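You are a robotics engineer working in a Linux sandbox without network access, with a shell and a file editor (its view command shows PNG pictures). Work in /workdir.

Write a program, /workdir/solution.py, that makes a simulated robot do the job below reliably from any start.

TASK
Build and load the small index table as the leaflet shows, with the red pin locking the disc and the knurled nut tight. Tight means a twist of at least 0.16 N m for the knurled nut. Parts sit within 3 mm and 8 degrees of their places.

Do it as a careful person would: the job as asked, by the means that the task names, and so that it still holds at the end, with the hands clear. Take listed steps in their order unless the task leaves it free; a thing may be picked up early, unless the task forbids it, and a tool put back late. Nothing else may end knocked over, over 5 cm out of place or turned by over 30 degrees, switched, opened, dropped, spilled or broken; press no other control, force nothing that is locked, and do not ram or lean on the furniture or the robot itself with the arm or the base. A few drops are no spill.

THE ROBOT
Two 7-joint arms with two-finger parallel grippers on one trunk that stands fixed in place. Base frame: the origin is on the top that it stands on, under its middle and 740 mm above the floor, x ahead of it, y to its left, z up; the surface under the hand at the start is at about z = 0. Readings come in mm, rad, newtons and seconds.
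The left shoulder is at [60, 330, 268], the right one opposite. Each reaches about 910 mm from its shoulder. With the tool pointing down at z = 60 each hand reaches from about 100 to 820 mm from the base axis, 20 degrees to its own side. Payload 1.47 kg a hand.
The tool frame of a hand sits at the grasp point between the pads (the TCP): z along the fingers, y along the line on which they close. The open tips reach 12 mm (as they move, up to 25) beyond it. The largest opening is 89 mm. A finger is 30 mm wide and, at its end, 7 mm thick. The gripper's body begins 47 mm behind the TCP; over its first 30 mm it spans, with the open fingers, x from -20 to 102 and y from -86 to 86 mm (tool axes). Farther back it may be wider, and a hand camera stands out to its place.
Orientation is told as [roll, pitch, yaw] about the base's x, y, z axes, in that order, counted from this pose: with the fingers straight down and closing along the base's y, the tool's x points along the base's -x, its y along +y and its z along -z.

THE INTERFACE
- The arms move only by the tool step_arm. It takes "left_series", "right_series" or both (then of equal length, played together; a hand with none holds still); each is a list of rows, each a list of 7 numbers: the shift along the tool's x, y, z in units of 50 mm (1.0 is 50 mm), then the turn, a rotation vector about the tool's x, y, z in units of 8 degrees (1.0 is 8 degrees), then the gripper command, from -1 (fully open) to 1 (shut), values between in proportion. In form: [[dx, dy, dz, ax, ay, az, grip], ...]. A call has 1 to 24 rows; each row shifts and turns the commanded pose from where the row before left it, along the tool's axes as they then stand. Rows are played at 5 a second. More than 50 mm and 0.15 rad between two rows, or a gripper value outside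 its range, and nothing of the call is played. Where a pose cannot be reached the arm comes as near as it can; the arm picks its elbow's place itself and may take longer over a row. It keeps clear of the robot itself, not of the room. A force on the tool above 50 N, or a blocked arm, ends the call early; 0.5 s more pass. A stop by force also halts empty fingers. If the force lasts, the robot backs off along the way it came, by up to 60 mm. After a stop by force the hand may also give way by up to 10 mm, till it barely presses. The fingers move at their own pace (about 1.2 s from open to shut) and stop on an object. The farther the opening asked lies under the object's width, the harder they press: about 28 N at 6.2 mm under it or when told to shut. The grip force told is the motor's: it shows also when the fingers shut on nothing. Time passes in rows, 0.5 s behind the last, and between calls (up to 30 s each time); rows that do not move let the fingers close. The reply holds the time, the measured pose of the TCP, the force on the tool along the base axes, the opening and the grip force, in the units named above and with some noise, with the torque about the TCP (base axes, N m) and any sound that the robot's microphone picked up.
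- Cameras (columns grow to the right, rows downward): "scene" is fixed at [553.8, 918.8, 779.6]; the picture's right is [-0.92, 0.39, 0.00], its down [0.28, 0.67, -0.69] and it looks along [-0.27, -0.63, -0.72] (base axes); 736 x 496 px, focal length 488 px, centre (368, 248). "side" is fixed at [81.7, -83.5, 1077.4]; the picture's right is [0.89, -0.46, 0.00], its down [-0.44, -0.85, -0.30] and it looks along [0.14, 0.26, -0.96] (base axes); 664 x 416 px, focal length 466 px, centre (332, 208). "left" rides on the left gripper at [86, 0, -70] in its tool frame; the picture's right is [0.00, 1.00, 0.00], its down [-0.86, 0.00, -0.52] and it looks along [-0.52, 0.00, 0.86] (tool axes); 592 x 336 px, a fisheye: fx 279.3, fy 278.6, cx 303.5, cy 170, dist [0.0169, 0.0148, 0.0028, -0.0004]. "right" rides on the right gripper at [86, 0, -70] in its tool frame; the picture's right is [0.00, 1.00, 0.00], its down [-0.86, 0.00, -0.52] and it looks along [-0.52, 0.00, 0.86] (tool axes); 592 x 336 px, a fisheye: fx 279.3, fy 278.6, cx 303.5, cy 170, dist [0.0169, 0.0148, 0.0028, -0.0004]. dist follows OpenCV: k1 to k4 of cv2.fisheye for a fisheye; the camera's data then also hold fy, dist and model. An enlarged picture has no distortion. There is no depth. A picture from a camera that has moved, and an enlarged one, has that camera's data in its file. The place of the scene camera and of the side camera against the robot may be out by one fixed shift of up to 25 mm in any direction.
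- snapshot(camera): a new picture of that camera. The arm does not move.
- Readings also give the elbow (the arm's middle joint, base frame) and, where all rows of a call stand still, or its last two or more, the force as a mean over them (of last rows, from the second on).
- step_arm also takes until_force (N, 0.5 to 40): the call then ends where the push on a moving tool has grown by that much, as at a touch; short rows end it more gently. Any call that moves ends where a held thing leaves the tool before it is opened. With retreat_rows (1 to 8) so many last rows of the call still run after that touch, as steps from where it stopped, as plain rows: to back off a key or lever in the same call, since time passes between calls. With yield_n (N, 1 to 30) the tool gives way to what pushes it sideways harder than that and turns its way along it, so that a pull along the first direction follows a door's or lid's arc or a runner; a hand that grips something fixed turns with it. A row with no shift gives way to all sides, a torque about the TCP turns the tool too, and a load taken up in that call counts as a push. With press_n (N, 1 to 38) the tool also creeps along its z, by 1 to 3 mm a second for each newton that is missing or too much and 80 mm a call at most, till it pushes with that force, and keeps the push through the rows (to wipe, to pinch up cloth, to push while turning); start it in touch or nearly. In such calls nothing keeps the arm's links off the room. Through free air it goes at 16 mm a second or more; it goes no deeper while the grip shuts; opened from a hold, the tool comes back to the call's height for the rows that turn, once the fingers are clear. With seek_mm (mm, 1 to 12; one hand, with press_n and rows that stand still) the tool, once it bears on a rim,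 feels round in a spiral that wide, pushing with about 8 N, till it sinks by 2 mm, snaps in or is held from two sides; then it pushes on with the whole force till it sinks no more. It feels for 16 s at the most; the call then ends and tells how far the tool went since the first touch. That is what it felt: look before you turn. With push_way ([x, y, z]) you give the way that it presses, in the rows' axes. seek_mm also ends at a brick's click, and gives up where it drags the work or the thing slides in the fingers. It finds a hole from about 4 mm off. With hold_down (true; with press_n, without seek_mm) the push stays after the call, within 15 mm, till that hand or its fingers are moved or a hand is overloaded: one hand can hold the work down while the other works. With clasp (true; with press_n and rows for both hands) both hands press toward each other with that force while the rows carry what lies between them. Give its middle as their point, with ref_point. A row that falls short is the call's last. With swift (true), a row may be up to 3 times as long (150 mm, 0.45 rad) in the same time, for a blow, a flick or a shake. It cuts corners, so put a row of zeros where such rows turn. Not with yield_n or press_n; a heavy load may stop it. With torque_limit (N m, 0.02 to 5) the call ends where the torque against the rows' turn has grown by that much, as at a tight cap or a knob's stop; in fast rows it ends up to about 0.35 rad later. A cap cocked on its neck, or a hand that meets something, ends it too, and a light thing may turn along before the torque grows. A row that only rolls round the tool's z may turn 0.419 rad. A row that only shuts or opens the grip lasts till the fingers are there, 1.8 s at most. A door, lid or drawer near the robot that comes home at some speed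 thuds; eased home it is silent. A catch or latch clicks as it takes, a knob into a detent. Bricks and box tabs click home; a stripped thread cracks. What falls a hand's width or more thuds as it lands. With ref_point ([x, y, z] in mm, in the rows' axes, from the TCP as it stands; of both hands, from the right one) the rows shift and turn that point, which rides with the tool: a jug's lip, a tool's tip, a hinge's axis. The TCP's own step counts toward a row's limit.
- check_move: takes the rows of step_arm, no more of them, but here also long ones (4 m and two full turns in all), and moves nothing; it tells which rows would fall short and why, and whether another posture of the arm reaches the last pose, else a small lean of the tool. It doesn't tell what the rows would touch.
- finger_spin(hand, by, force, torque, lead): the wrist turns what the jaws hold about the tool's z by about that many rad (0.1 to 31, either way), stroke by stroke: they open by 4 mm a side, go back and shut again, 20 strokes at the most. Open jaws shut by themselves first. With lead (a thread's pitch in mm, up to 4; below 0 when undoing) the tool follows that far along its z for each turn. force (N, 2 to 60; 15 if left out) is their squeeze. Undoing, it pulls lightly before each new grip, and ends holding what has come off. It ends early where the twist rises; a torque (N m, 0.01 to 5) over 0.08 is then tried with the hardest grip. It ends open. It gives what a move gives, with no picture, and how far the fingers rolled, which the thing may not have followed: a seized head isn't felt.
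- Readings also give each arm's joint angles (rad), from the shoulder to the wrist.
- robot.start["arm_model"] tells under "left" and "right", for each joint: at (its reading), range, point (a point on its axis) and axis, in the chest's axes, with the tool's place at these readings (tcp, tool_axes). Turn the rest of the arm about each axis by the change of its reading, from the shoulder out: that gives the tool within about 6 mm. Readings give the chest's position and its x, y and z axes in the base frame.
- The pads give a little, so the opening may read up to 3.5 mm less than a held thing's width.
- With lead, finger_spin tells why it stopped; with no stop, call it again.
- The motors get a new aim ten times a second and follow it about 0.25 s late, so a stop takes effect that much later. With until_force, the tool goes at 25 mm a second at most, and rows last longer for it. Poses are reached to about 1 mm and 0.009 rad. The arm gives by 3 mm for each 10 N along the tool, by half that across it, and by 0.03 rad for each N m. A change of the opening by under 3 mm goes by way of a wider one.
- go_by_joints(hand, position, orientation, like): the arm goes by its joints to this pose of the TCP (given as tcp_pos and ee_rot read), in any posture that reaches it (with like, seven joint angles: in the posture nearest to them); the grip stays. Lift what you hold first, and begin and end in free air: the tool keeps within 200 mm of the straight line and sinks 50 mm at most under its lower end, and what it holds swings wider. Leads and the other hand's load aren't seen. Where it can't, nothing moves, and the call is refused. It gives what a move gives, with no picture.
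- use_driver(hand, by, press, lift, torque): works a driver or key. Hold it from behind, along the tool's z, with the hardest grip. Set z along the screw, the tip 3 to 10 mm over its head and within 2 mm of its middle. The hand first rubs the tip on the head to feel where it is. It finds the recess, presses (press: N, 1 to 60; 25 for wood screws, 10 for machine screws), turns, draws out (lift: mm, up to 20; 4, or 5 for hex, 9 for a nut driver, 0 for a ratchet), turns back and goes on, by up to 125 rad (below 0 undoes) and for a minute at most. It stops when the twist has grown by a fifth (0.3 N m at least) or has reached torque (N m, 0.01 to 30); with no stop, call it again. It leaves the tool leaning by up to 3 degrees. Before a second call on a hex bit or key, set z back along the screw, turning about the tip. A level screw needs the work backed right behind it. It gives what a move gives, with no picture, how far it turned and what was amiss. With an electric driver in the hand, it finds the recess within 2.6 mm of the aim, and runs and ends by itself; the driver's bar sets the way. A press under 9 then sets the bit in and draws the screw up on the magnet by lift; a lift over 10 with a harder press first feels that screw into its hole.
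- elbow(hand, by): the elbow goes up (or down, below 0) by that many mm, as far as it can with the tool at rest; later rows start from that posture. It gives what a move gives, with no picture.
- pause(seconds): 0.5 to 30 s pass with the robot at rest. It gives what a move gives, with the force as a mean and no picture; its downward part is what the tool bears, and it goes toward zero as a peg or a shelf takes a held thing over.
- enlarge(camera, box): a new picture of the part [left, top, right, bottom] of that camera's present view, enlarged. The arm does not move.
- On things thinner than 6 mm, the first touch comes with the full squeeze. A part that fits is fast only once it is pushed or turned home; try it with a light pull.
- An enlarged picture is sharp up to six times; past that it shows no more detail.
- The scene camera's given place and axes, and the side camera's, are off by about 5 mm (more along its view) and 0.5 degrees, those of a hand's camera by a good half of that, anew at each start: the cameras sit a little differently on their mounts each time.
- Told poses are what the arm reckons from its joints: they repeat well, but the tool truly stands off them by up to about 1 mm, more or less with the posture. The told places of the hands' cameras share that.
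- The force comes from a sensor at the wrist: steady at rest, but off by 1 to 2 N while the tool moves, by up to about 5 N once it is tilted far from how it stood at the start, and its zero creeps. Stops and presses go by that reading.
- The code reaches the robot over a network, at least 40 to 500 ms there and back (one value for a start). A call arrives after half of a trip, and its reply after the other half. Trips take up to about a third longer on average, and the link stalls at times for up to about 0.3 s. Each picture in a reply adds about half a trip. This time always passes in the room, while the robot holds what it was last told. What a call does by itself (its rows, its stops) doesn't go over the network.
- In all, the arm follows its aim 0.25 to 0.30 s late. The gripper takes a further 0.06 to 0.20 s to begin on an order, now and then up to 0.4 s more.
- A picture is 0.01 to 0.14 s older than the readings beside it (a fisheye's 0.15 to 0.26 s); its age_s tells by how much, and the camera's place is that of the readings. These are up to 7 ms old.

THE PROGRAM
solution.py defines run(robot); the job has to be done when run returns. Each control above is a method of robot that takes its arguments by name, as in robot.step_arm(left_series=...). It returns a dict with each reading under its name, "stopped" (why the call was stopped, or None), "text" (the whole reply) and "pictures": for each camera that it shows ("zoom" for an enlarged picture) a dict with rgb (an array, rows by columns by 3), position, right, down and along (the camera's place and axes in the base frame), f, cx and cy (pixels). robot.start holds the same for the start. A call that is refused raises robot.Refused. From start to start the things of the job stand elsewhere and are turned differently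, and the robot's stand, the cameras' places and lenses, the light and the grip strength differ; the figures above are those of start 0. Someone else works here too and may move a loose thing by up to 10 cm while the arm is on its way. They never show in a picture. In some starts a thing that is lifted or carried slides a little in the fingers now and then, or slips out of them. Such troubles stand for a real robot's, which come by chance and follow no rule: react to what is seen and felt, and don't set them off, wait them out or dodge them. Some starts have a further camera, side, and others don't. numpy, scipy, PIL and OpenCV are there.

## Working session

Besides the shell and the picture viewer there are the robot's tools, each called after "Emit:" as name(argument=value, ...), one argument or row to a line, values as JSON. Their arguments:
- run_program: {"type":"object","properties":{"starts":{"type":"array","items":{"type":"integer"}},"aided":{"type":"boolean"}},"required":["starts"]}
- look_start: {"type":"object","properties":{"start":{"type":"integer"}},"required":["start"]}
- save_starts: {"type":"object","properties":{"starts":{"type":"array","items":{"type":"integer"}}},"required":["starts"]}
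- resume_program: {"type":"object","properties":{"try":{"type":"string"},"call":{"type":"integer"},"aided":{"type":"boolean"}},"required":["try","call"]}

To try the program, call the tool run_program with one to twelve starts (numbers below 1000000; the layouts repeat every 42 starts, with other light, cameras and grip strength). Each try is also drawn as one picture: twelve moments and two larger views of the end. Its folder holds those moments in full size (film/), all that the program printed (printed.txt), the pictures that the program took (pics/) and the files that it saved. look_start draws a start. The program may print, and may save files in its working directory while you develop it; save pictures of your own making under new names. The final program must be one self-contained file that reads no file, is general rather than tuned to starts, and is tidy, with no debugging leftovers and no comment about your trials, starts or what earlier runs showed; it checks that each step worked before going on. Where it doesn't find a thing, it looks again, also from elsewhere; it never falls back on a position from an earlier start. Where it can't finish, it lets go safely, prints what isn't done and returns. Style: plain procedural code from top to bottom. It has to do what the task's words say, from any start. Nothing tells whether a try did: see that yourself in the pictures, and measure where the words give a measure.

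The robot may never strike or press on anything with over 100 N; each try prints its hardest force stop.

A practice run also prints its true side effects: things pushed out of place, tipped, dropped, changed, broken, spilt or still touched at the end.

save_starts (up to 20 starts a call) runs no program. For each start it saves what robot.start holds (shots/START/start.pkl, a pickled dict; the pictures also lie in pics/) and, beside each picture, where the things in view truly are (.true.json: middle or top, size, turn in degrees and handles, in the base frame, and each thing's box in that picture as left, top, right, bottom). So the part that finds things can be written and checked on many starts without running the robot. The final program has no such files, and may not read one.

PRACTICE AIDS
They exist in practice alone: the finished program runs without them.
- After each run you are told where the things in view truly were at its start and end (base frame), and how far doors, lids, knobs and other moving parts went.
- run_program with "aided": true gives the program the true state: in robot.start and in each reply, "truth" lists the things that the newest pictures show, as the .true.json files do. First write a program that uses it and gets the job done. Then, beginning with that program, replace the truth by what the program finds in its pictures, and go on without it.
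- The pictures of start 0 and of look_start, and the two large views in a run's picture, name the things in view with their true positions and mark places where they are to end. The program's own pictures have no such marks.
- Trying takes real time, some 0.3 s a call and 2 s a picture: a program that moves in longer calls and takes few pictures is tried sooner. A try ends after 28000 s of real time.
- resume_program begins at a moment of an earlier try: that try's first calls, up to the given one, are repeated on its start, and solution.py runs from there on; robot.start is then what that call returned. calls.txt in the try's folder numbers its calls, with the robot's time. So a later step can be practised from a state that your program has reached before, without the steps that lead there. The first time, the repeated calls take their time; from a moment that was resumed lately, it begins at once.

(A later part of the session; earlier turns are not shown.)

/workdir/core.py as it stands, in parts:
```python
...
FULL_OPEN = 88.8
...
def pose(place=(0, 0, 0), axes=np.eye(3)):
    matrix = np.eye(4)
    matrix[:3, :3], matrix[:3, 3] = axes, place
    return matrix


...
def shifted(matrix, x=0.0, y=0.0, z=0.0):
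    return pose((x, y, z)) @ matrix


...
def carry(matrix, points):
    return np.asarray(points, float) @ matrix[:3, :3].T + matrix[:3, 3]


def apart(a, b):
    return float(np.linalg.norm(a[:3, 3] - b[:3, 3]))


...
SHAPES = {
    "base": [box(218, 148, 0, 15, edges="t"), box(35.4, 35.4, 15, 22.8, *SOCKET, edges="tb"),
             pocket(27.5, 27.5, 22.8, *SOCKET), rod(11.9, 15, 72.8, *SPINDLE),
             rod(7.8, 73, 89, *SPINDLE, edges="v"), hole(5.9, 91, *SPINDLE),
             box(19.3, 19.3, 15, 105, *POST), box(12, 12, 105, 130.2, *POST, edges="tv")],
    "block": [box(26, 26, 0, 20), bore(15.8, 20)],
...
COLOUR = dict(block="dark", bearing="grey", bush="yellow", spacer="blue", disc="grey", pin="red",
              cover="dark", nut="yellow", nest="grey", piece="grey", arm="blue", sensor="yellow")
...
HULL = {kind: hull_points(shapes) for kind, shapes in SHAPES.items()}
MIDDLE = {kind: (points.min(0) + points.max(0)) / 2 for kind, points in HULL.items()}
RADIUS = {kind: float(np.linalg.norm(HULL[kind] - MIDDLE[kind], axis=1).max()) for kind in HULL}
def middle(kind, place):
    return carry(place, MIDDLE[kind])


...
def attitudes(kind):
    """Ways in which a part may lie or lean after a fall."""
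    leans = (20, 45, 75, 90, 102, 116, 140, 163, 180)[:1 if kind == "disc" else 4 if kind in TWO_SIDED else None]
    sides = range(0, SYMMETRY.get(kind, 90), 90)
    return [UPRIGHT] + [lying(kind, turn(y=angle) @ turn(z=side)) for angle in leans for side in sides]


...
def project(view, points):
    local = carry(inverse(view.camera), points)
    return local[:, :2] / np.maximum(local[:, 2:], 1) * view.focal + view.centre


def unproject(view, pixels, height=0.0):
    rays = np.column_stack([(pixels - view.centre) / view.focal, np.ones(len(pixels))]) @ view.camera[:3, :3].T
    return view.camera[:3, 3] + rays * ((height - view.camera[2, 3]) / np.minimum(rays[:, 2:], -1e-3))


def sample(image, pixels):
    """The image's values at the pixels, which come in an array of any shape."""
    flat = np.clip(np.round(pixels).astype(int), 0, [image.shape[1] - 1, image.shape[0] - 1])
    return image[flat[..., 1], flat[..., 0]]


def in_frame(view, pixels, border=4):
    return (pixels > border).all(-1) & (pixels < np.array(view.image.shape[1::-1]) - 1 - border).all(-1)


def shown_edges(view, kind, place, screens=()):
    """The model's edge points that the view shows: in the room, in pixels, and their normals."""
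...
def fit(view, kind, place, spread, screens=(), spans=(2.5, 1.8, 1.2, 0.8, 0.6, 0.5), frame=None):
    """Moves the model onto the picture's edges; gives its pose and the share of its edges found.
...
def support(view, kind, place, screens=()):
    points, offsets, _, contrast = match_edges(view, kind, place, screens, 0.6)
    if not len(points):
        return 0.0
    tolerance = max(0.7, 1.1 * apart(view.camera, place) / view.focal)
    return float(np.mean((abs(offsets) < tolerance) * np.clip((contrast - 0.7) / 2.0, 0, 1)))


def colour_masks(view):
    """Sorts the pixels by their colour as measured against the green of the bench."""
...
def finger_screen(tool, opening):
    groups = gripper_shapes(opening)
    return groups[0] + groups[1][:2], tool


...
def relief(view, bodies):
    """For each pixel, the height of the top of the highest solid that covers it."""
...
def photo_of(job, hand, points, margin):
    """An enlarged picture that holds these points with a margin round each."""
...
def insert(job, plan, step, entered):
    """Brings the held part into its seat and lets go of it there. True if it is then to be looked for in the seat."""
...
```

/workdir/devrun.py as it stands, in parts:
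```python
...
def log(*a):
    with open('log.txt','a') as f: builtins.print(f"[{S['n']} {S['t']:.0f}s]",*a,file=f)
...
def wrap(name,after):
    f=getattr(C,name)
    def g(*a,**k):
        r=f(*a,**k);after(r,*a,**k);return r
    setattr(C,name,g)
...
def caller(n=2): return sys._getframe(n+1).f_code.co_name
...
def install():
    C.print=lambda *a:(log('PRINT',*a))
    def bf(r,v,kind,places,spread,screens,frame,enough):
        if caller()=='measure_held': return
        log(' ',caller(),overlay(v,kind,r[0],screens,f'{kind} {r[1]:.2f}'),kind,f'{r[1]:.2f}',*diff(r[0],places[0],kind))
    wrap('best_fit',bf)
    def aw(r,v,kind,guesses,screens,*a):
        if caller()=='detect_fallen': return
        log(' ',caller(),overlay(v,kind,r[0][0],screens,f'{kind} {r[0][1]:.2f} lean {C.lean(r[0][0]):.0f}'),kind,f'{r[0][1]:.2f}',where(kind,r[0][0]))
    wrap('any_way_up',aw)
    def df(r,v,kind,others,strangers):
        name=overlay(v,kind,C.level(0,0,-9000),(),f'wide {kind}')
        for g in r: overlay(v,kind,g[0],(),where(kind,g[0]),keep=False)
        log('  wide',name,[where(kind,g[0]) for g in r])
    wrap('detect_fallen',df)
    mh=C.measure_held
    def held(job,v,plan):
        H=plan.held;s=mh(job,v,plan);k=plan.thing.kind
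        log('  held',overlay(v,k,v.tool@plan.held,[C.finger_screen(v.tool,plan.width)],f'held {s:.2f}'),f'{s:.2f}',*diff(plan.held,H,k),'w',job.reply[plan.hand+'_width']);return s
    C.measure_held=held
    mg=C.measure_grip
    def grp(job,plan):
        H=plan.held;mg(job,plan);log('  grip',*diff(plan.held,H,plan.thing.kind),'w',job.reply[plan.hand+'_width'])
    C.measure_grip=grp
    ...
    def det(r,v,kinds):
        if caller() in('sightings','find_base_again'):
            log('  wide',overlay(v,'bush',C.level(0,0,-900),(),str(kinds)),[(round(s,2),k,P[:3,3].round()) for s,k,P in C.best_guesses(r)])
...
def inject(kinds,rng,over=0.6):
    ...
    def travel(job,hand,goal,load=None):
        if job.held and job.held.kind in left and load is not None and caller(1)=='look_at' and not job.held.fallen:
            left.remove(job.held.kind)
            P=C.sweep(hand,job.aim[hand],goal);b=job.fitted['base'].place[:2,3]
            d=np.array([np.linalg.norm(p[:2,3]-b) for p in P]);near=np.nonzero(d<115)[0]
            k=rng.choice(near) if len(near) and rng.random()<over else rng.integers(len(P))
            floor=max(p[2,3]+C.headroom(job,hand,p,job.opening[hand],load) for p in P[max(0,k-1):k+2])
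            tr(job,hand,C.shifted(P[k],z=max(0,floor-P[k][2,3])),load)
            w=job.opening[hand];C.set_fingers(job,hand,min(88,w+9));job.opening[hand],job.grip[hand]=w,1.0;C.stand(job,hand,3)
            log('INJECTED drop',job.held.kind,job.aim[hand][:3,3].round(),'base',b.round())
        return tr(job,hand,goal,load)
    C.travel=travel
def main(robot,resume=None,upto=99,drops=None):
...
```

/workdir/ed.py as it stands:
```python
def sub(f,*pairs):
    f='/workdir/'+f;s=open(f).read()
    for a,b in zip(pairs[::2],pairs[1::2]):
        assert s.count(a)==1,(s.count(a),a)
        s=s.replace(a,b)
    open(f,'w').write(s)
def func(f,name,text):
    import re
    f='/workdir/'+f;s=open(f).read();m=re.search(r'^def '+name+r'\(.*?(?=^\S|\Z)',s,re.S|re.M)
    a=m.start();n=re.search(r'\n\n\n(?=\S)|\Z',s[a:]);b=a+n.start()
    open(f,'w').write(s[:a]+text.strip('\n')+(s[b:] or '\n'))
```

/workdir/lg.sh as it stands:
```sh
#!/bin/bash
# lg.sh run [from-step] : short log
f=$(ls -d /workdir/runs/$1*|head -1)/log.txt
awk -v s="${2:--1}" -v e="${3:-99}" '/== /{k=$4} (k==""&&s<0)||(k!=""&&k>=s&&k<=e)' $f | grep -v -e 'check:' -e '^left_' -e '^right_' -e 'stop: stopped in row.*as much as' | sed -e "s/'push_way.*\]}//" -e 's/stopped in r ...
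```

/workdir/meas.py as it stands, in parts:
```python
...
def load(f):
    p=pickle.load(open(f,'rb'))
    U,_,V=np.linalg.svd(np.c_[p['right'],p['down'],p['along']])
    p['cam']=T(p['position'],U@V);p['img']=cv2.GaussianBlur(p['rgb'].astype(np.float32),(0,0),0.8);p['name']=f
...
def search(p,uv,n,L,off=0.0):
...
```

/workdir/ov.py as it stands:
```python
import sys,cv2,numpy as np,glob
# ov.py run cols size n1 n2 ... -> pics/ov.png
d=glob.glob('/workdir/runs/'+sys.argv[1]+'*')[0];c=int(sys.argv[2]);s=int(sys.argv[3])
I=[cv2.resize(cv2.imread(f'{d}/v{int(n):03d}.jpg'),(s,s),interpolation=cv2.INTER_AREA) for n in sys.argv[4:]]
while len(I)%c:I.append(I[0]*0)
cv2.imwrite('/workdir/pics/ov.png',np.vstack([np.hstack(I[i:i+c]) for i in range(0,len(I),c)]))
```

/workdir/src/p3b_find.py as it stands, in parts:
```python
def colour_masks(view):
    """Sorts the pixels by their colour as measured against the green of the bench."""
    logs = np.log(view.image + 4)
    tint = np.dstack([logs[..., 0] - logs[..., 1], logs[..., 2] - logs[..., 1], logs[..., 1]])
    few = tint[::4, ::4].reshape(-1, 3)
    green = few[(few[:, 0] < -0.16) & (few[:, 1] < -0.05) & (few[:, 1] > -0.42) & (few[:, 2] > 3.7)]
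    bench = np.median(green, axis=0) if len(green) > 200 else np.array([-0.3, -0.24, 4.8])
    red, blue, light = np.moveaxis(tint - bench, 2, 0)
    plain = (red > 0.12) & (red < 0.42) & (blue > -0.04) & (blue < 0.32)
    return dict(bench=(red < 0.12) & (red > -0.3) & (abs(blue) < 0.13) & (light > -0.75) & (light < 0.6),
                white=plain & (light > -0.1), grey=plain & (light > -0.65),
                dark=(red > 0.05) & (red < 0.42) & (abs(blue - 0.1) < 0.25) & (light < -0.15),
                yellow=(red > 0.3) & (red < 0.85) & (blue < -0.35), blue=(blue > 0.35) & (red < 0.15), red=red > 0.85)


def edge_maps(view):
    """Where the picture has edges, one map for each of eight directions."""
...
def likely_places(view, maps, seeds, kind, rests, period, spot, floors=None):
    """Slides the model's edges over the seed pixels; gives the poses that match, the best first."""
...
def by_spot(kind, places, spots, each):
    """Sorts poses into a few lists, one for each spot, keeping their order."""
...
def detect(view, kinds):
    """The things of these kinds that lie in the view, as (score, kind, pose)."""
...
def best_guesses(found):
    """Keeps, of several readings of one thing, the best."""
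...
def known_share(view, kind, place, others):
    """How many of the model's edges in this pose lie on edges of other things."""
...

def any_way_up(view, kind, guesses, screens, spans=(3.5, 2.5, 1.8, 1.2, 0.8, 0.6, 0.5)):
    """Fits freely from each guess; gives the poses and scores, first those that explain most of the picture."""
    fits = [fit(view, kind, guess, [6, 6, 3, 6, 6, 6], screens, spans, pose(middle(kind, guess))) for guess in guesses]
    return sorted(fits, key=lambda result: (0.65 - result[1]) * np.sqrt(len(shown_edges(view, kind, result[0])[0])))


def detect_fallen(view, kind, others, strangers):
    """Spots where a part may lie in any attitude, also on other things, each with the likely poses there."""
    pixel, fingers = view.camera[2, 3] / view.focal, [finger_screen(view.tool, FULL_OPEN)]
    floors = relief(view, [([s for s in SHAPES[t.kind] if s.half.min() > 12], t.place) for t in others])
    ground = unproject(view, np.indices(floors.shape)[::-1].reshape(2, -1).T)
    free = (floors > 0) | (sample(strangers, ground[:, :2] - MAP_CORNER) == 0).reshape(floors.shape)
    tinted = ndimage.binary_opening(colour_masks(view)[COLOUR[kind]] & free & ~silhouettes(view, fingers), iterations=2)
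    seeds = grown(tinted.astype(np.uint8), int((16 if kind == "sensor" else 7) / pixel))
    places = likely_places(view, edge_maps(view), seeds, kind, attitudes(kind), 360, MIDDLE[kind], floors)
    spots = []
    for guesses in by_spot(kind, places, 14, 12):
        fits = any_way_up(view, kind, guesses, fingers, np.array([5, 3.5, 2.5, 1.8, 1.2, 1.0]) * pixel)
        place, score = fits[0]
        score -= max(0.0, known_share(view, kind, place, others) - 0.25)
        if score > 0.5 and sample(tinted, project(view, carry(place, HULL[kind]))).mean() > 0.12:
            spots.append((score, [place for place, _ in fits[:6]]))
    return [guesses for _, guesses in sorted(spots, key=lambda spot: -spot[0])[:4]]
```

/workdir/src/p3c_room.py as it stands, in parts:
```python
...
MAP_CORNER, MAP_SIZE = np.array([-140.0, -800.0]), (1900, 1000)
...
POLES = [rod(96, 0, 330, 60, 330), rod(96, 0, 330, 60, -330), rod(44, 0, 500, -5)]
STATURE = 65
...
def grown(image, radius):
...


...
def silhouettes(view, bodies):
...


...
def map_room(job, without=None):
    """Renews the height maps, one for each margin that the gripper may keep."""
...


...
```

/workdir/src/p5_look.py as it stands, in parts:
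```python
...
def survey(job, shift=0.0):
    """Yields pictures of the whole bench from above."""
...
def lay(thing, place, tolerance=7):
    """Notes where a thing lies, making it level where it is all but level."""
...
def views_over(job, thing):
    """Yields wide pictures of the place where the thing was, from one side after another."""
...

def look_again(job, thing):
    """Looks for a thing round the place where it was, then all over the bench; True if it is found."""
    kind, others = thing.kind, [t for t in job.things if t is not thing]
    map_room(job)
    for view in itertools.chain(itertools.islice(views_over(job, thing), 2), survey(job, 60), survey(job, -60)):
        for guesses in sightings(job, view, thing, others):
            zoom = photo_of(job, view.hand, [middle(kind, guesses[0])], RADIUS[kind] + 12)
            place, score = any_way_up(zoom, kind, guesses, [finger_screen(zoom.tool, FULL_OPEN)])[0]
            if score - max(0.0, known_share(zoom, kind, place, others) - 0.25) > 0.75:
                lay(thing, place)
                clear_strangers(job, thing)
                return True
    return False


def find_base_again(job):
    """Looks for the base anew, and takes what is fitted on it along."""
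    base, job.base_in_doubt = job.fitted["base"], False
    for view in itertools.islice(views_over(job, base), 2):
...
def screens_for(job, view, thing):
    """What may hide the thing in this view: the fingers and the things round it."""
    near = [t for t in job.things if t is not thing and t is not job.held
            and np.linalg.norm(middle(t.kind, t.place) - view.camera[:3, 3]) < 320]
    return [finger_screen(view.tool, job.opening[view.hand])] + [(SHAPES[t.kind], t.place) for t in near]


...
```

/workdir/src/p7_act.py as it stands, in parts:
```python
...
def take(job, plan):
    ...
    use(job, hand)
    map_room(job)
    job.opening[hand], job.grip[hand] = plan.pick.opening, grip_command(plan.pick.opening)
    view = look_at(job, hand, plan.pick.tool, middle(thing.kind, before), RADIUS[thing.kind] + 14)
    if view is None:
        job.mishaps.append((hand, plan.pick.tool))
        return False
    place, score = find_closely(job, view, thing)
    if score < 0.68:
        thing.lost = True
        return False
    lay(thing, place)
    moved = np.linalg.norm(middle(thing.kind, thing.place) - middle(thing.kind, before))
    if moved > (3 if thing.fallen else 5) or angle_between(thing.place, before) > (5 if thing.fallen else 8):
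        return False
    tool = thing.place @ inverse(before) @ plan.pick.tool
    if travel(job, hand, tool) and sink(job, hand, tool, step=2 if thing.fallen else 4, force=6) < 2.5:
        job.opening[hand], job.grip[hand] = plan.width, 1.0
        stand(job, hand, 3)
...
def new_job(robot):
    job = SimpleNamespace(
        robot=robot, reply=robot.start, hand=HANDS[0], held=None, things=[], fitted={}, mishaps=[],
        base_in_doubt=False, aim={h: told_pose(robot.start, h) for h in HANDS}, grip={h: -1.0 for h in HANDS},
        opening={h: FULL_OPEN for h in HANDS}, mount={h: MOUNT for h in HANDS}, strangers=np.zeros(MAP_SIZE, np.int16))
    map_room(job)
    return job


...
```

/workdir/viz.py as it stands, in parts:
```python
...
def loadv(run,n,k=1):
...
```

```bash
cd /workdir && W=190 ./lg.sh 017_start0 0 | head -50; echo; grep -n -e INJ -e PRINT -e wide -e FAIL -e 'plan ' -e look_again -e 'SHORT' runs/017_start1/log.txt | cut -c1-210 | head -70
```

```text
[61 137s] == 0 lock block
[67 181s] plan block [434. 361. 10.] left relay=False w=26 pick [375. 5. 148. 0.] c=0.0 drop [250. -38. 308. 0.] c=0.8 price=1.2 held=[-0. 34.8]
[70 188s] find_closely v001 block 1.00 [-2.02 1.03 0.01] [-0. -0. 0.4]
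[72 193s] sink to 0 left 0.4 xy [-0.96 -0.93] F [0.1 -0.5 -0.2]
[74 194s] grip [1.29 -0.15 0.09] [-0. -0. 0.31] w 26.0
[79 202s] INJECTED drop block [392. 252. 89.] base [306. 204.]
[81 207s] PRINT The block slipped out of the fingers.
[83 210s] FAIL insert
[83 210s] == 0 lock block
[87 217s] wide v002 ['[104.2 114. 27.2] lean 75', '[241.2 228.2 27.9] lean 86']
[88 217s] look_again v003 block 0.76 [102.7 113.2 27.2] lean 80
[89 217s] look_again v004 block 0.58 [240.8 228.2 27.9] lean 86
[92 228s] wide v005 ['[363.5 110.3 30.2] lean 70', '[241.9 171.5 34.6] lean 89', '[232.9 179.9 27.4] lean 92']
[93 228s] look_again v006 block 0.70 [363.6 109. 30.2] lean 70
[94 228s] look_again v007 block 0.74 [242.2 171.8 34.1] lean 86
[95 228s] look_again v008 block 0.60 [232.6 178. 25.1] lean 88
[100 251s] wide v009 ['[264.3 -309.4 12.] lean 94', '[332. -279.9 15.5] lean 74', '[359.1 -273.7 17.8] lean 75', '[267.6 -320.9 14.1] lean 10']
[101 251s] look_again v010 block 0.69 [264.1 -309.3 11.8] lean 94
[102 251s] look_again v011 block 0.63 [329.8 -280.9 13.2] lean 74
[103 251s] look_again v012 block 0.65 [349.8 -281.3 21.3] lean 31
[104 251s] look_again v013 block 0.74 [265.2 -324.8 13.4] lean 99
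[105 251s] wide v014 ['[261.7 -317.1 16.6] lean 81', '[327.8 -315.3 11.4] lean 80', '[340.8 -284.7 17.6] lean 75', '[222.8 -311.1 15.9] lean 79']
[106 251s] look_again v015 block 0.83 [261.8 -317.3 18.4] lean 99
[108 251s] plan block [262. -317. 18.] lean 99 right relay=True w=26 pick [203. 6. 265. 0.] c=3.7 drop [311. 52. 68. 76.] c=3.4 price=19.0 held=[1.9 31.8] to [265. -110. 11.] lean 175
[112 266s] find_closely v016 block 0.68 [262.3 -317.8 17.1] lean 72
[112 266s] FAIL take
[112 266s] == 0 lock block
[115 273s] wide v017 ['[346.3 -293.2 12.] lean 88', '[258.6 -318.2 13.6] lean 88', '[246. -214.1 16.7] lean 75', '[327.7 -293.9 12.7] lean 88']
[116 273s] look_again v018 block 0.70 [346.9 -293.1 13.4] lean 91
[117 273s] look_again v019 block 0.70 [258.7 -318. 13.8] lean 88
[118 273s] look_again v020 block 0.75 [253.6 -212.2 18.1] lean 72
[119 273s] look_again v021 block 0.67 [324.1 -293.6 12.9] lean 92
[123 284s] wide v022 ['[374.5 -315.3 14.6] lean 71', '[331.5 -293.5 10.6] lean 92', '[359.6 -292.9 13.] lean 91', '[261.4 -302.5 13.9] lean 90']
[124 284s] look_again v023 block 0.70 [374.5 -315.6 14.6] lean 71
[125 284s] look_again v024 block 0.69 [330.2 -293.4 10.] lean 92
[126 284s] look_again v025 block 0.64 [358.9 -293. 12.5] lean 92
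[127 284s] look_again v026 block 0.62 [257.1 -302.7 13.2] lean 90
[129 291s] wide v027 ['[264.3 -309.2 12.1] lean 94', '[264.5 -320.4 12.8] lean 94', '[345.4 -283.9 15.5] lean 75', '[364.6 -308.7 14.5] lean 82']
[130 291s] look_again v028 block 0.70 [264.3 -309.3 12.6] lean 86
[131 291s] look_again v029 block 0.76 [261.2 -324.7 12.4] lean 81
[133 291s] plan block [261. -325. 12.] lean 81 right relay=True w=26 pick [202. 5. 265. 0.] c=7.2 drop [268. 68. 22. 76.] c=4.5 price=22.6 held=[-23.9 35.1] to [160. -110. 11.2] lean 5
[137 304s] find_closely v030 block 0.54 [261. -326.8 19.9] lean 71
[137 304s] FAIL take
[137 304s] == 0 lock block
[141 312s] wide v031 ['[246. -221.7 17.8] lean 75', '[259.4 -326.7 13.7] lean 92', '[345.5 -292.1 14.3] lean 88', '[354.4 -337. 12.9] lean 90']
[142 312s] look_again v032 block 0.82 [247.9 -222.1 19.6] lean 75
[142 312s] plan block [248. -222. 20.] lean 75 NONE
[142 312s] == 0 lock block
[145 321s] wide v033 ['[249.3 -328.9 12.9] lean 75', '[357.1 -329. 12.7] lean 75', '[259.5 -329. 12.8] lean 75', '[228.6 -334.8 14.1] lean 94']
[146 321s] look_again v034 block 0.90 [249. -329.9 10.6] lean 75

7:[67 196s]  plan block [318. 583.  10.]  left relay=False w=26 pick [361.  44. 264.   0.] c=0.0 drop [299. -69. 247.   0.] c=1.0 price=1.4 held=[-0.  34.8]
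22:[91 244s] PRINT Fitted: lock block
24:[93 244s]  plan bearing [173. 396.   7.]  left relay=False w=42 pick [139.  30. 180. -22.] c=1.1 drop [287. -54. 218. -22.] c=0.0 price=5.7 held=[ 2.9 30.7]
29:[106 275s] INJECTED drop bearing [227. 131. 147.] base [218.  79.]
30:[108 277s] PRINT The bearing slipped out of the fingers.
31:[110 282s]  FAIL insert
33:[117 304s]   wide v007 ['[218.6 132.1  21.2] lean 9', '[134.9  -1.   20.6] lean 86', '[150.1   1.9  35.5] lean 86']
34:[118 304s]   look_again v008 bearing 1.00 [218.8 132.3  18.9] lean 8
35:[120 304s]  plan bearing [219. 132.  19.] lean 8 right relay=True w=42 pick [489.  71. 187.   0.] c=1.0 drop [637.  54.  66.  -8.] c=0.0 price=3.1 held=[ 0.9 26.7] to [430.  190.    7.2] lean 1
37:[123 315s]  FAIL take
39:[125 315s]  plan bearing [218. 132.  22.] lean 0 right relay=False w=42 pick [488.  71. 187.   0.] c=1.0 drop [458.  70. 169.   0.] c=1.0 price=3.6 held=[ 0.  31.6]
50:[146 361s] PRINT Fitted: thrust bearing
52:[151 374s]  plan bush [246. 613.  11.]  left relay=False w=21 pick [339.  57. 273.   0.] c=0.0 drop [298. -69.  52.  -0.] c=0.3 price=2.3 held=[ 0.  40.7]
67:[176 430s] PRINT Fitted: lock bush
69:[178 430s]  plan spacer [ 64. 476.   8.]  left relay=False w=28 pick [155.  88. 182. -22.] c=0.5 drop [285. -54. 232. -22.] c=0.4 price=5.4 held=[ 3.6 33.6]
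73:[193 468s] INJECTED drop spacer [311. 265. 124.] base [218.  79.]
74:[195 472s] PRINT The spacer slipped out of the fingers.
75:[197 476s]  FAIL insert
77:[204 498s]   wide v020 []
78:[207 504s]   wide v021 []
79:[210 517s]   wide v022 ['[ 265.2 -350.3   16.9] lean 86']
80:[211 517s]   look_again v023 spacer 0.71 [ 265.4 -350.6   17.8] lean 94
81:[212 517s]   wide v024 ['[ 265.3 -350.2   16.8] lean 93', '[ 228.5 -343.9   16.5] lean 81']
82:[213 517s]   look_again v025 spacer 0.71 [ 265.4 -350.6   17.7] lean 94
83:[214 517s]   look_again v026 spacer 0.67 [ 221.5 -350.1   15.5] lean 79
84:[216 525s]   wide v027 ['[ 264.3 -377.5   16.8] lean 94', '[ 251.2 -400.2   15.5] lean 71', '[ 258.7 -388.    11.6] lean 25']
85:[217 525s]   look_again v028 spacer 0.80 [ 264.3 -377.8   16.6] lean 94
86:[219 525s]  plan spacer [ 264. -378.   17.] lean 94 right relay=True w=16 pick [209. -12. 281.  22.] c=2.1 drop [269.  22.  68.   0.] c=0.0 price=12.3 held=[-16.   27.2] to [ 310. -215.   14.] lean 90
88:[223 539s]  FAIL take
90:[227 548s]   wide v030 ['[ 222.8 -352.1   14.6] lean 95', '[ 256.3 -363.9   14.3] lean 89', '[ 227.1 -329.8   14. ] lean 83', '[ 223.5 -363.6   14.5] lean 89']
91:[228 548s]   look_again v031 spacer 0.82 [ 224.8 -352.1   16.1] lean 81
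92:[230 548s]  plan spacer [ 225. -352.   16.] lean 81 right relay=True w=16 pick [168. -11. 284.  22.] c=2.5 drop [275.  25.  65.   0.] c=0.0 price=10.5 held=[-0.6 26.4] to [ 310. -215.   14.] lean 90
94:[234 561s]  FAIL take
96:[238 570s]   wide v033 ['[ 228.2 -359.1   11.2] lean 90', '[ 234.2 -368.    14.8] lean 86', '[ 275.8 -362.    16.4] lean 80', '[ 236.3 -384.1   14.1] lean 94']
97:[239 570s]   look_again v034 spacer 0.83 [ 228.2 -356.1   10.2] lean 90
98:[241 570s]  plan spacer [ 228. -356.   10.] lean 90 right relay=True w=16 pick [172. -12. 282.  22.] c=3.1 drop [275.  25.  65.   0.] c=0.0 price=9.3 held=[-1.  27.4] to [ 310. -215.   14.] lean 90
100:[245 583s]  FAIL take
105:[253 595s]  plan spacer [ 229. -363.    9.] lean 88 right relay=True w=16 pick [172. -11. 281.  22.] c=3.1 drop [272.  23.  67.   0.] c=0.0 price=11.0 held=[-8.3 24.1] to [ 310. -215.   14.] lean 90
107:[257 606s]  FAIL take
111:[264 617s]  plan spacer [ 227. -364.    9.] lean 93 right relay=True w=16 pick [171. -12. 282.  22.] c=3.1 drop [272.  23.  67.   0.] c=0.0 price=11.3 held=[-8.2 24. ] to [ 310. -215.   14.] lean 90
113:[268 628s]  FAIL take
117:[275 640s]  plan spacer [ 228. -363.    9.] lean 95 right relay=True w=16 pick [171. -12. 285.  22.] c=2.9 drop [272.  23.  67.   0.] c=0.0 price=11.5 held=[-8.2 23.9] to [ 310. -215.   14.] lean 90
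119:[279 650s]  FAIL take
121:[281 650s]  plan spacer [ 228. -362.   18.] lean 93 right relay=True w=16 pick [173. -14. 288.  22.] c=3.1 drop [275.  25.  65.   0.] c=0.0 price=9.8 held=[-0.9 27.1] to [ 310. -215.   14.] lean 90
123:[284 656s]  FAIL take
125:[286 656s]  plan spacer [ 228. -360.   18.] lean 92 right relay=True w=16 pick [173. -13. 287.  22.] c=2.7 drop [275.  25.  65.   0.] c=0.0 price=9.3 held=[-0.9 27.1] to [ 310. -215.   14.] lean 90
127:[289 660s]  FAIL take
129:[291 660s]  plan spacer [ 228. -361.   11.] lean 92 right relay=True w=16 pick [173. -13. 287.  22.] c=2.8 drop [275.  25.  65.   0.] c=0.0 price=9.4 held=[-0.9 27.1] to [ 310. -215.   14.] lean 90
131:[294 666s]  FAIL take
135:[301 677s]  plan spacer [ 229. -362.    9.] lean 92 right relay=True w=16 pick [172. -11. 281.  22.] c=2.1 drop [271.  23.  67.   0.] c=0.0 price=10.9 held=[-10.6  29.8] to [ 310.  -215.    13.8] lean 90
137:[305 688s]  FAIL take
139:[307 688s]  plan spacer [ 228. -363.   18.] lean 93 right relay=True w=16 pick [172. -12. 282.  22.] c=2.1 drop [272.  23.  67.   0.] c=0.0 price=10.2 held=[-8.3 24.1] to [ 310.  -215.    13.8] lean 90
141:[311 696s]   MOVE SHORT right [172. -11.  85. 283.  -4.  22.] [176. -12.  90. 283.  -3.  22.] [-0.36 -0.69 -0.24  3.04  0.17  1.03 -2.21] None
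142:[313 699s]   MOVE SHORT right [176. -12. 110. 283.  -3.  22.] [173. -11. 104. 282.  -4.  22.] [-0.36 -0.75 -0.23  3.02  0.16  1.11 -2.18] None
143:[313 699s]  FAIL take
160:[333 710s]  plan spacer [ 227. -363.   17.] lean 97 right relay=True w=16 pick [172. -13. 104. -12.] c=6.5 drop [275.  25.  65.   0.] c=0.0 price=13.8 held=[-0.1 24.3] to [ 310. -215.   14.] lean 90
162:[337 726s]  FAIL take
164:[341 736s]   wide v045 ['[ 261.5 -319.7   15.7] lean 84', '[ 233.2 -319.6   15. ] lean 84', '[ 225.6 -341.4   11.3] lean 89', '[ 272.9 -347.5   17.3] lean 81']
165:[342 736s]   look_again v046 spacer 0.80 [ 259.8 -319.7   16.5] lean 96
166:[344 736s]  plan spacer [ 260. -320.   16.] lean 96 right relay=True w=28 pick [202.   9.  81.  58.] c=0.0 drop [248.  30. 120. -26.] c=0.0 price=4.9 held=[-3.5 17.5] to [ 265. -200.    8.] lean 180
168:[348 748s]  FAIL take
170:[352 758s]   wide v048 ['[ 220.5 -354.3   13.9] lean 95', '[ 226.2 -360.1   15. ] lean 82', '[ 256.2 -342.4   14.3] lean 92', '[ 266.6 -354.1   15.2] lean 90']
171:[353 758s]   look_again v049 spacer 0.77 [ 220.2 -354.6   10.5] lean 95
172:[355 758s]  plan spacer [ 220. -355.   11.] lean 95 right relay=True w=16 pick [160.  -1.  91.  58.] c=0.0 drop [265.  26. 184.   0.] c=0.0 price=8.4 held=[-3.4 27.1] to [ 295. -215.   14.] lean 90
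173:[358 770s]   MOVE SHORT right [160.  -1.  73.  91.   0.  58.] [163.  -0.  80.  91.  -1.  59.] [-0.43 -0.46  1.45  2.9  -0.22  1.13  2.56] None
174:[358 770s]  FAIL take
176:[359 777s]   MOVE SHORT right [380. -75. 330. 180.   0.   0.] [374. -68. 307. 172.   0.   5.] [-0.62 -0.48 -0.45  2.24 -0.24  1.27  0.36] None
177:[362 779s]  plan spacer [ 220. -355.   11.] lean 95 left relay=True w=16 pick [683. -76. 167.  58.] c=1.8 drop [567. -69.  69.   0.] c=0.0 price=10.5 held=[-3.4 27.1] to [ 265. -200.   14.] lean 90
178:[366 795s]   MOVE SHORT left [683. -76.  73. 167.   0.  58.] [688. -77.  86. 166.  -1.  60.] [ 1.25  0.65  0.08  1.75  2.53  0.33 -2.74] None
179:[366 795s]  FAIL take
```

```bash
cd /workdir && python3 ov.py 017_start0 4 400 2 5 3 15 && cp pics/ov.png pics/a.png && python3 ov.py 017_start1 4 400 20 21 28 31 && python3 -c "
import cv2,numpy as np
cv2.imwrite('pics/ov.png',np.vstack([cv2.imread('pics/a.png'),cv2.imread('pics/ov.png')]))"
```

```text
(no output)
```

View /workdir/pics/ov.png

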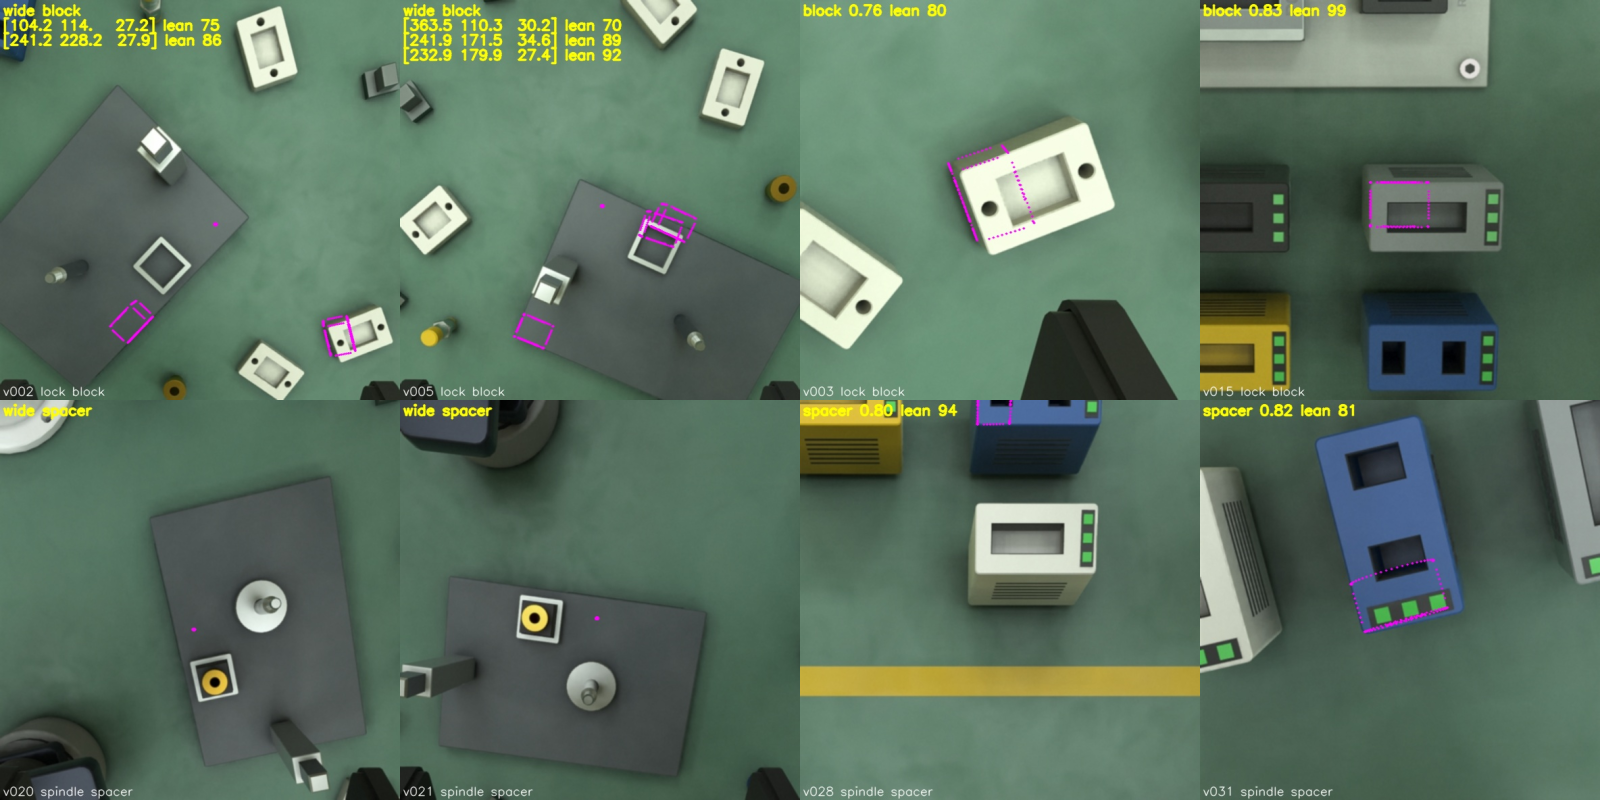

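```bash
cd /workdir && cat viz.py | head -30; cat > t7.py <<'EOF'
from viz import *
import glob,sys,re
np.set_printoptions(precision=2,suppress=True,linewidth=200)
def cues(view,kind,place,others):
    points,pixels,normals=shown_edges(view,kind,place,[finger_screen(view.tool,FULL_OPEN)])
    scale=apart(view.camera,place)/view.focal
    body=relief(view,[(SHAPES[kind],shifted(place,z=0))])>0
    a,b=pixels+normals*1.5/scale,pixels-normals*1.5/scale
    rim=(sample(body,a)!=sample(body,b))&in_frame(view,pixels)
    logs=np.log(view.image+6)
    step=np.linalg.norm(sample(logs,a)-sample(logs,b),axis=1)
    known=np.zeros(len(points),bool)
    for other in [t for t in others if apart(t.place, place) < RADIUS[t.kind] + 100]:
        _, theirs, across = shown_edges(view, other.kind, other.place)
        gap = (pixels[:, None] - theirs) * scale
        known |= ((abs((gap * across).sum(2)) < 2) & (np.linalg.norm(gap, axis=2) < 5) & (abs(normals @ across.T) > 0.9)).any(1)
    m=colour_masks(view)
    return support(view,kind,place),known.mean(),(step[rim]>.2).mean(),((step>.2)&~known)[rim].mean(),m[COLOUR[kind]][body].mean()
if __name__=='__main__':
  for run in sys.argv[1:]:
    d=glob.glob(f'runs/{run}*')[0]
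    for l in open(d+'/log.txt'):
        m=re.search(r'(look_again|find_closely) (v\d+)',l)
        if not m: continue
        D=pickle.load(open(f'{d}/{m[2]}_1.pkl','rb'));v=SimpleNamespace(**D);v.image=v.image.astype(np.float32)
        others=[SimpleNamespace(kind=k,place=p) for k,p,s in D.get('things',[]) if k!=v.kind or s]
        print(m[2],m[1][0],v.kind,middle(v.kind,v.place).round(),np.array(cues(v,v.kind,v.place,others)))
EOF
python3 t7.py 017_start0 2>&1| head -24; python3 t7.py 017_start1 2>&1 | head -14
```

```text
from col import *
def draw(v,kind,P,screens=(),zoom=None,size=300):
    im=np.clip(v.image,0,255).astype(np.uint8);_,u,_=shown_edges(v,kind,P,screens);s=1;o=np.zeros(2)
    if zoom:
        c=project(v,middle(kind,P)[None])[0];h=int(zoom*RADIUS[kind]*v.focal/apart(v.camera,P));o=c.round()-h
        im=cv2.getRectSubPix(im,(2*h+1,2*h+1),tuple(float(x) for x in c.round()))
    s=size/im.shape[0];im=cv2.resize(im,(size,size),interpolation=cv2.INTER_CUBIC if s>1 else cv2.INTER_AREA)
    for p in (u-o+.5)*s-.5: cv2.circle(im,tuple(int(round(x*16)) for x in np.clip(p,-1e4,1e4)),14,(255,0,255),-1,cv2.LINE_AA,4)
    return im
def sheet(ims,out,cols=5):
    ims=list(ims)
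    while len(ims)%cols: ims.append(ims[0]*0)
    cv2.imwrite(out,np.vstack([np.hstack(ims[i:i+cols]) for i in range(0,len(ims),cols)])[...,::-1])

def loadv(run,n,k=1):
    d=pickle.load(open(glob.glob(f'/workdir/runs/{run}*')[0]+f'/v{n:03d}_{k}.pkl','rb'));v=SimpleNamespace(**d);v.image=v.image.astype(np.float32);return v
v001 f block [432. 362.  10.] [1.   0.   0.89 0.89 0.96]
v003 l block [103. 113.  27.] [0.76 0.63 0.63 0.08 0.24]
v004 l block [241. 228.  28.] [0.58 0.   0.61 0.61 0.99]
v006 l block [364. 109.  30.] [0.7  0.29 0.25 0.2  0.94]
v007 l block [242. 172.  34.] [0.74 0.69 0.11 0.03 0.74]
v008 l block [233. 178.  25.] [0.6  0.5  0.54 0.01 0.38]
v010 l block [ 264. -309.   12.] [0.69 0.   0.71 0.71 0.11]
v011 l block [ 330. -281.   13.] [0.63 0.   0.58 0.58 0.31]
v012 l block [ 350. -281.   21.] [0.64 0.   0.35 0.35 0.1 ]
v013 l block [ 265. -325.   13.] [0.75 0.   0.74 0.74 0.26]
v015 l block [ 262. -317.   18.] [0.83 0.   0.91 0.91 0.1 ]
v016 f block [ 262. -318.   17.] [0.68 0.   0.61 0.61 0.35]
v018 l block [ 347. -293.   13.] [0.71 0.   0.23 0.23 0.3 ]
v019 l block [ 259. -318.   14.] [0.7  0.   0.75 0.75 0.18]
v020 l block [ 254. -212.   18.] [0.75 0.   0.66 0.66 0.83]
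v021 l block [ 324. -294.   13.] [0.66 0.   0.35 0.35 0.33]
v023 l block [ 374. -316.   15.] [0.71 0.   0.71 0.71 0.99]
v024 l block [ 330. -293.   10.] [0.69 0.   0.59 0.59 0.41]
v025 l block [ 359. -293.   13.] [0.64 0.   0.39 0.39 0.24]
v026 l block [ 257. -303.   13.] [0.62 0.   0.58 0.58 0.14]
v028 l block [ 264. -309.   13.] [0.71 0.   0.73 0.73 0.11]
v029 l block [ 261. -325.   12.] [0.76 0.   0.41 0.41 0.23]
v030 f block [ 261. -327.   20.] [0.54 0.   0.53 0.53 0.35]
v032 l block [ 248. -222.   20.] [0.83 0.   0.85 0.85 0.73]
v001 f block [319. 583.  10.] [0.99 0.   0.96 0.96 0.92]
v006 f bearing [173. 396.   7.] [0.98 0.   0.53 0.53 0.68]
v008 l bearing [219. 132.  19.] [1.   0.   1.   1.   0.93]
v009 f bearing [218. 132.  22.] [1.   0.05 1.   0.93 0.9 ]
v010 f bearing [218. 132.  22.] [1.   0.05 1.   0.93 0.9 ]
v014 f bush [246. 614.  11.] [0.99 0.   1.   1.   0.86]
v019 f spacer [ 65. 476.   8.] [1.   0.   1.   1.   0.94]
v023 l spacer [ 265. -351.   18.] [0.72 0.   0.82 0.82 0.78]
v025 l spacer [ 265. -351.   18.] [0.72 0.   0.82 0.82 0.78]
v026 l spacer [ 221. -350.   15.] [0.64 0.   0.81 0.81 0.6 ]
v028 l spacer [ 264. -378.   17.] [0.78 0.   0.79 0.79 0.98]
v029 f spacer [ 264. -369.   19.] [0.62 0.   0.59 0.59 0.68]
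v031 l spacer [ 225. -352.   16.] [0.82 0.   0.86 0.86 0.61]
v032 f spacer [ 228. -358.   16.] [0.66 0.   0.74 0.74 0.47]
```

```bash
cd /workdir && python3 - <<'EOF'
from ed import *
func('src/p3b_find.py','any_way_up','''
def any_way_up(view, kind, guesses, screens, spans=(3.5, 2.5, 1.8, 1.2, 0.8, 0.6, 0.5)):
    """Fits freely from each guess; gives the poses and scores, first those that explain most of the picture."""
    fits = [fit(view, kind, guess, [6, 6, 3, 6, 6, 6], screens, spans, pose(middle(kind, guess))) for guess in guesses]
    return sorted(fits, key=lambda f: (0.7 - f[1]) * np.sqrt(len(shown_edges(view, kind, f[0], screens)[0])))


def doubt(view, kind, place, others, tinted):
    """What speaks against a sighting: that other things account for its edges, or that the part's colour is missing."""
    share = sample(tinted, project(view, carry(place, HULL[kind]))).mean()
    return max(0.0, known_share(view, kind, place, others) - 0.25) + max(0.0, (0.1 if kind == "sensor" else 0.3) - share)
''')
func('src/p3b_find.py','detect_fallen','''
def detect_fallen(view, kind, others, strangers):
    """Spots where a part may lie in any attitude, also on other things, each with the likely poses there."""
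    pixel, fingers = view.camera[2, 3] / view.focal, [finger_screen(view.tool, FULL_OPEN)]
    floors = relief(view, [([s for s in SHAPES[t.kind] if s.half.min() > 12], t.place) for t in others])
    pixels = np.indices(floors.shape)[::-1].reshape(2, -1).T
    foreign = sum(sample(strangers, unproject(view, pixels, z)[:, :2] - MAP_CORNER) > 0 for z in (0, 25, 50, 75))
    free = ((floors > 0) | (foreign == 0).reshape(floors.shape)) & ~silhouettes(view, fingers + [(POLES, np.eye(4))])
    tinted = ndimage.binary_opening(colour_masks(view)[COLOUR[kind]] & free, iterations=2)
    seeds = grown(tinted.astype(np.uint8), int((16 if kind == "sensor" else 7) / pixel))
    places = likely_places(view, edge_maps(view), seeds, kind, attitudes(kind), 360, MIDDLE[kind], floors)
    spots = []
    for guesses in by_spot(kind, places, 16, 12):
        fits = any_way_up(view, kind, guesses, fingers, np.array([5, 3.5, 2.5, 1.8, 1.2, 1.0]) * pixel)
        place, score = fits[0]
        spots.append((score - doubt(view, kind, place, others, tinted), [place for place, _ in fits[:8]]))
    return [guesses for score, guesses in sorted(spots, key=lambda spot: -spot[0])[:4] if score > 0.55]
''')
func('src/p5_look.py','sightings','''
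def sightings(job, view, thing):
    """Yields, for each spot of the view where the thing may lie, its likely poses."""
    if not thing.fallen or thing.kind == "disc":
        yield from ([place] for _, _, place in best_guesses(detect(view, [thing.kind]))
                    if known_share(view, thing.kind, place, job.things) < 0.5)
    yield from detect_fallen(view, thing.kind, job.things, job.strangers)
''')
func('src/p5_look.py','look_again','''
def look_again(job, thing):
    """Looks for a thing that is off the list, round where it was and then all over the bench; True if it is found."""
    kind = thing.kind
    map_room(job)
    for view in itertools.chain(itertools.islice(views_over(job, thing), 3), survey(job, 60), survey(job, -60)):
        for guesses in sightings(job, view, thing):
            centre = middle(kind, guesses[0])
            zoom = photo_of(job, view.hand, [centre], RADIUS[kind] + 12)
            place, score = any_way_up(zoom, kind, guesses, screens_for(job, zoom, thing))[0]
            score -= doubt(zoom, kind, place, job.things, colour_masks(zoom)[COLOUR[kind]])
            if score - 0.04 * sum(np.linalg.norm(centre - spot) < 15 for spot in job.letdowns) > 0.82:
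                if not thing.fallen:
                    clear_strangers(job, centre, RADIUS[kind])
                lay(thing, place)
                return True
    return False
''')
func('src/p3c_room.py','clear_strangers','''
def clear_strangers(job, point, radius):
    """Takes a part off the map of strangers, where it stands if the first survey did not know it."""
    patches = ndimage.label(job.strangers == STATURE)[0]
    own = patches == sample(patches, point[:2] - MAP_CORNER)
    if own.sum() < np.pi * (radius + 10) ** 2:
        job.strangers[own] = 0
''')
sub('src/p5_look.py','np.linalg.norm(middle(t.kind, t.place) - view.camera[:3, 3]) < 320]','np.linalg.norm((middle(t.kind, t.place) - view.camera[:3, 3])[:2]) < 260]')
sub('src/p7_act.py','''    if score < 0.68:
        thing.lost = True
''','''    if score < (0.75 if thing.fallen else 0.68):
        job.letdowns.append(middle(thing.kind, before))
        thing.lost = True
''','fitted={}, mishaps=[],\n        base_in','fitted={}, mishaps=[],\n        letdowns=[], base_in')
sub('src/p3b_find.py','''    logs = np.log(view.image + 4)
    tint = np.dstack([logs[..., 0] - logs[..., 1], logs[..., 2] - logs[..., 1], logs[..., 1]])
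    few = tint[::4, ::4].reshape(-1, 3)
    green = few[(few[:, 0] < -0.16) & (few[:, 1] < -0.05) & (few[:, 1] > -0.42) & (few[:, 2] > 3.7)]
    bench = np.median(green, axis=0) if len(green) > 200 else np.array([-0.3, -0.24, 4.8])
''','''    logs = np.log(view.image + 4)
    tint = np.dstack([logs[..., 0] - logs[..., 1], logs[..., 2] - logs[..., 1], logs[..., 1]])
    few = tint[::4, ::4].reshape(-1, 3)
    green = few[(few[:, 0] < -0.16) & (few[:, 1] < -0.05) & (few[:, 1] > -0.42) & (few[:, 2] > 3.7)]
    bench = np.median(green, axis=0) if len(green) > 200 else np.array([-0.3, -0.24, 4.8])
''') if 0 else None
sub('devrun.py',"""'base',b.round())
""","""'base',b.round());return False
""","""    wrap('detect_fallen',df)""","""    wrap('detect_fallen',df)
    wrap('doubt',lambda r,*a:log(f'   doubt {r:.2f}') if caller()=='look_again' else None)""")
EOF
python3 build.py; cat > t8.py <<'EOF'
from viz import *
import glob,re
# bench tint of each picture of a run
for run in ('017_start0','017_start1'):
  out=[]
  for n in range(1,26):
    try: v=loadv(run,n)
    except Exception: continue
    logs = np.log(v.image + 4);tint = np.dstack([logs[..., 0] - logs[..., 1], logs[..., 2] - logs[..., 1], logs[..., 1]]);few = tint[::4, ::4].reshape(-1, 3)
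    green = few[(few[:, 0] < -0.16) & (few[:, 1] < -0.05) & (few[:, 1] > -0.42) & (few[:, 2] > 3.7)]
    out.append(f"{v.hand[0]}{len(green)//100}:"+(','.join(f'{x:.2f}' for x in np.median(green,0)) if len(green) else '-'))
  print(' '.join(out))
EOF
python3 t8.py
```

```text
l188:-0.29,-0.21,4.66 l144:-0.30,-0.20,4.91 l173:-0.29,-0.19,5.00 l83:-0.34,-0.22,4.75 l150:-0.30,-0.19,4.94 l146:-0.32,-0.21,4.80 l101:-0.31,-0.19,4.88 l119:-0.31,-0.20,4.79 r81:-0.31,-0.22,4.81 r132:-0.28,-0.21,4.56 r147:-0.29,-0.22,4.50 r163:-0.29,-0.22,4.62 r119:-0.28,-0.21,4.53 r116:-0.29,-0.20,4.92 r129:-0.28,-0.21,4.51 r125:-0.25,-0.19,4.47 r133:-0.29,-0.22,4.75 r148:-0.28,-0.20,4.62 r150:-0.26,-0.19,4.63 r129:-0.29,-0.21,4.77 r148:-0.27,-0.20,4.60 r125:-0.28,-0.21,4.77 r134:-0.30,-0.22,4.64 r138:-0.27,-0.20,4.54 r129:-0.28,-0.21,4.54
l185:-0.25,-0.21,4.54 l82:-0.25,-0.18,4.60 l32:-0.28,-0.19,4.93 l32:-0.29,-0.19,4.86 l39:-0.25,-0.18,4.47 l166:-0.23,-0.20,4.39 r140:-0.29,-0.18,4.74 r24:-0.29,-0.17,4.63 r0:- r0:-0.16,-0.07,3.85 r0:-0.17,-0.08,3.83 r46:-0.26,-0.16,4.72 r0:-0.18,-0.18,4.28 l194:-0.26,-0.20,4.44 l59:-0.26,-0.19,4.60 l0:-0.18,-0.15,3.76 l0:-0.18,-0.15,3.76 l29:-0.21,-0.13,4.65 l177:-0.26,-0.21,4.47 r138:-0.29,-0.18,4.74 r144:-0.28,-0.17,4.72 r101:-0.29,-0.18,4.74 r151:-0.26,-0.16,4.62 r117:-0.27,-0.16,4.95 r151:-0.26,-0.16,4.57
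```

```bash
cd /workdir && cat > solution.py <<'EOF'
import sys,os
sys.path.insert(0,'/workdir')
import devrun
def run(robot):
    s=int(os.getcwd().split('start')[-1])
    devrun.main(robot,drops=[['block','bearing','bush','spacer','disc','pin','arm','sensor'],['spacer','pin','cover','nut','nest','piece','sensor'],['bush','nut','nest','piece','arm','sensor']][s%3])
EOF
cat > dr.sh <<'EOF'
#!/bin/bash
# dr.sh RUN : digest of the troubles
for d in /workdir/runs/$1*; do echo "# $(basename $d)"; awk '/== /{if($4!=k){k=$4;on=0};h=$0} /INJ|slipped|FAIL|NONE|SHORT|REFUSED|Error/{on=1} on&&/INJ|slipped|FAIL|NONE|SHORT|REFUSED|Error|Fitted|look_again|plan |find_closely|is_seated/{print} /END/{print}' $d/log.txt | grep -v -e 'FAIL insert' -e 'slipped' | sed -E -e 's/^\[([0-9]+) [0-9]+s\]/\1/' -e 's/ +/ /g' -e 's/\[ /[/g' -e 's/\.([] ])/\1/g' -e 's/ held=\[[^]]*\]//' -e 's/ c=[0-9.]+//g' -e 's/relay=False //' -e 's/=True//' -e 's/PRINT //' -e 's/INJECTED drop/DROP/' -e 's/ base \[.*//' -e 's/(pick|drop) \[[-0-9]+ [-0-9]+ [-0-9]+ ([-0-9]+)\]/\2/g' -e 's/(find_closely|is_seated) (v[0-9]+) [a-z]+ ([0-9.]+) \[.*\] \[.*/\1 \2 \3/' -e 's/ to \[.*\] lean/ to lean/'| head -${N:-40}; done
EOF
chmod +x dr.sh
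```

```text
(no output)
```

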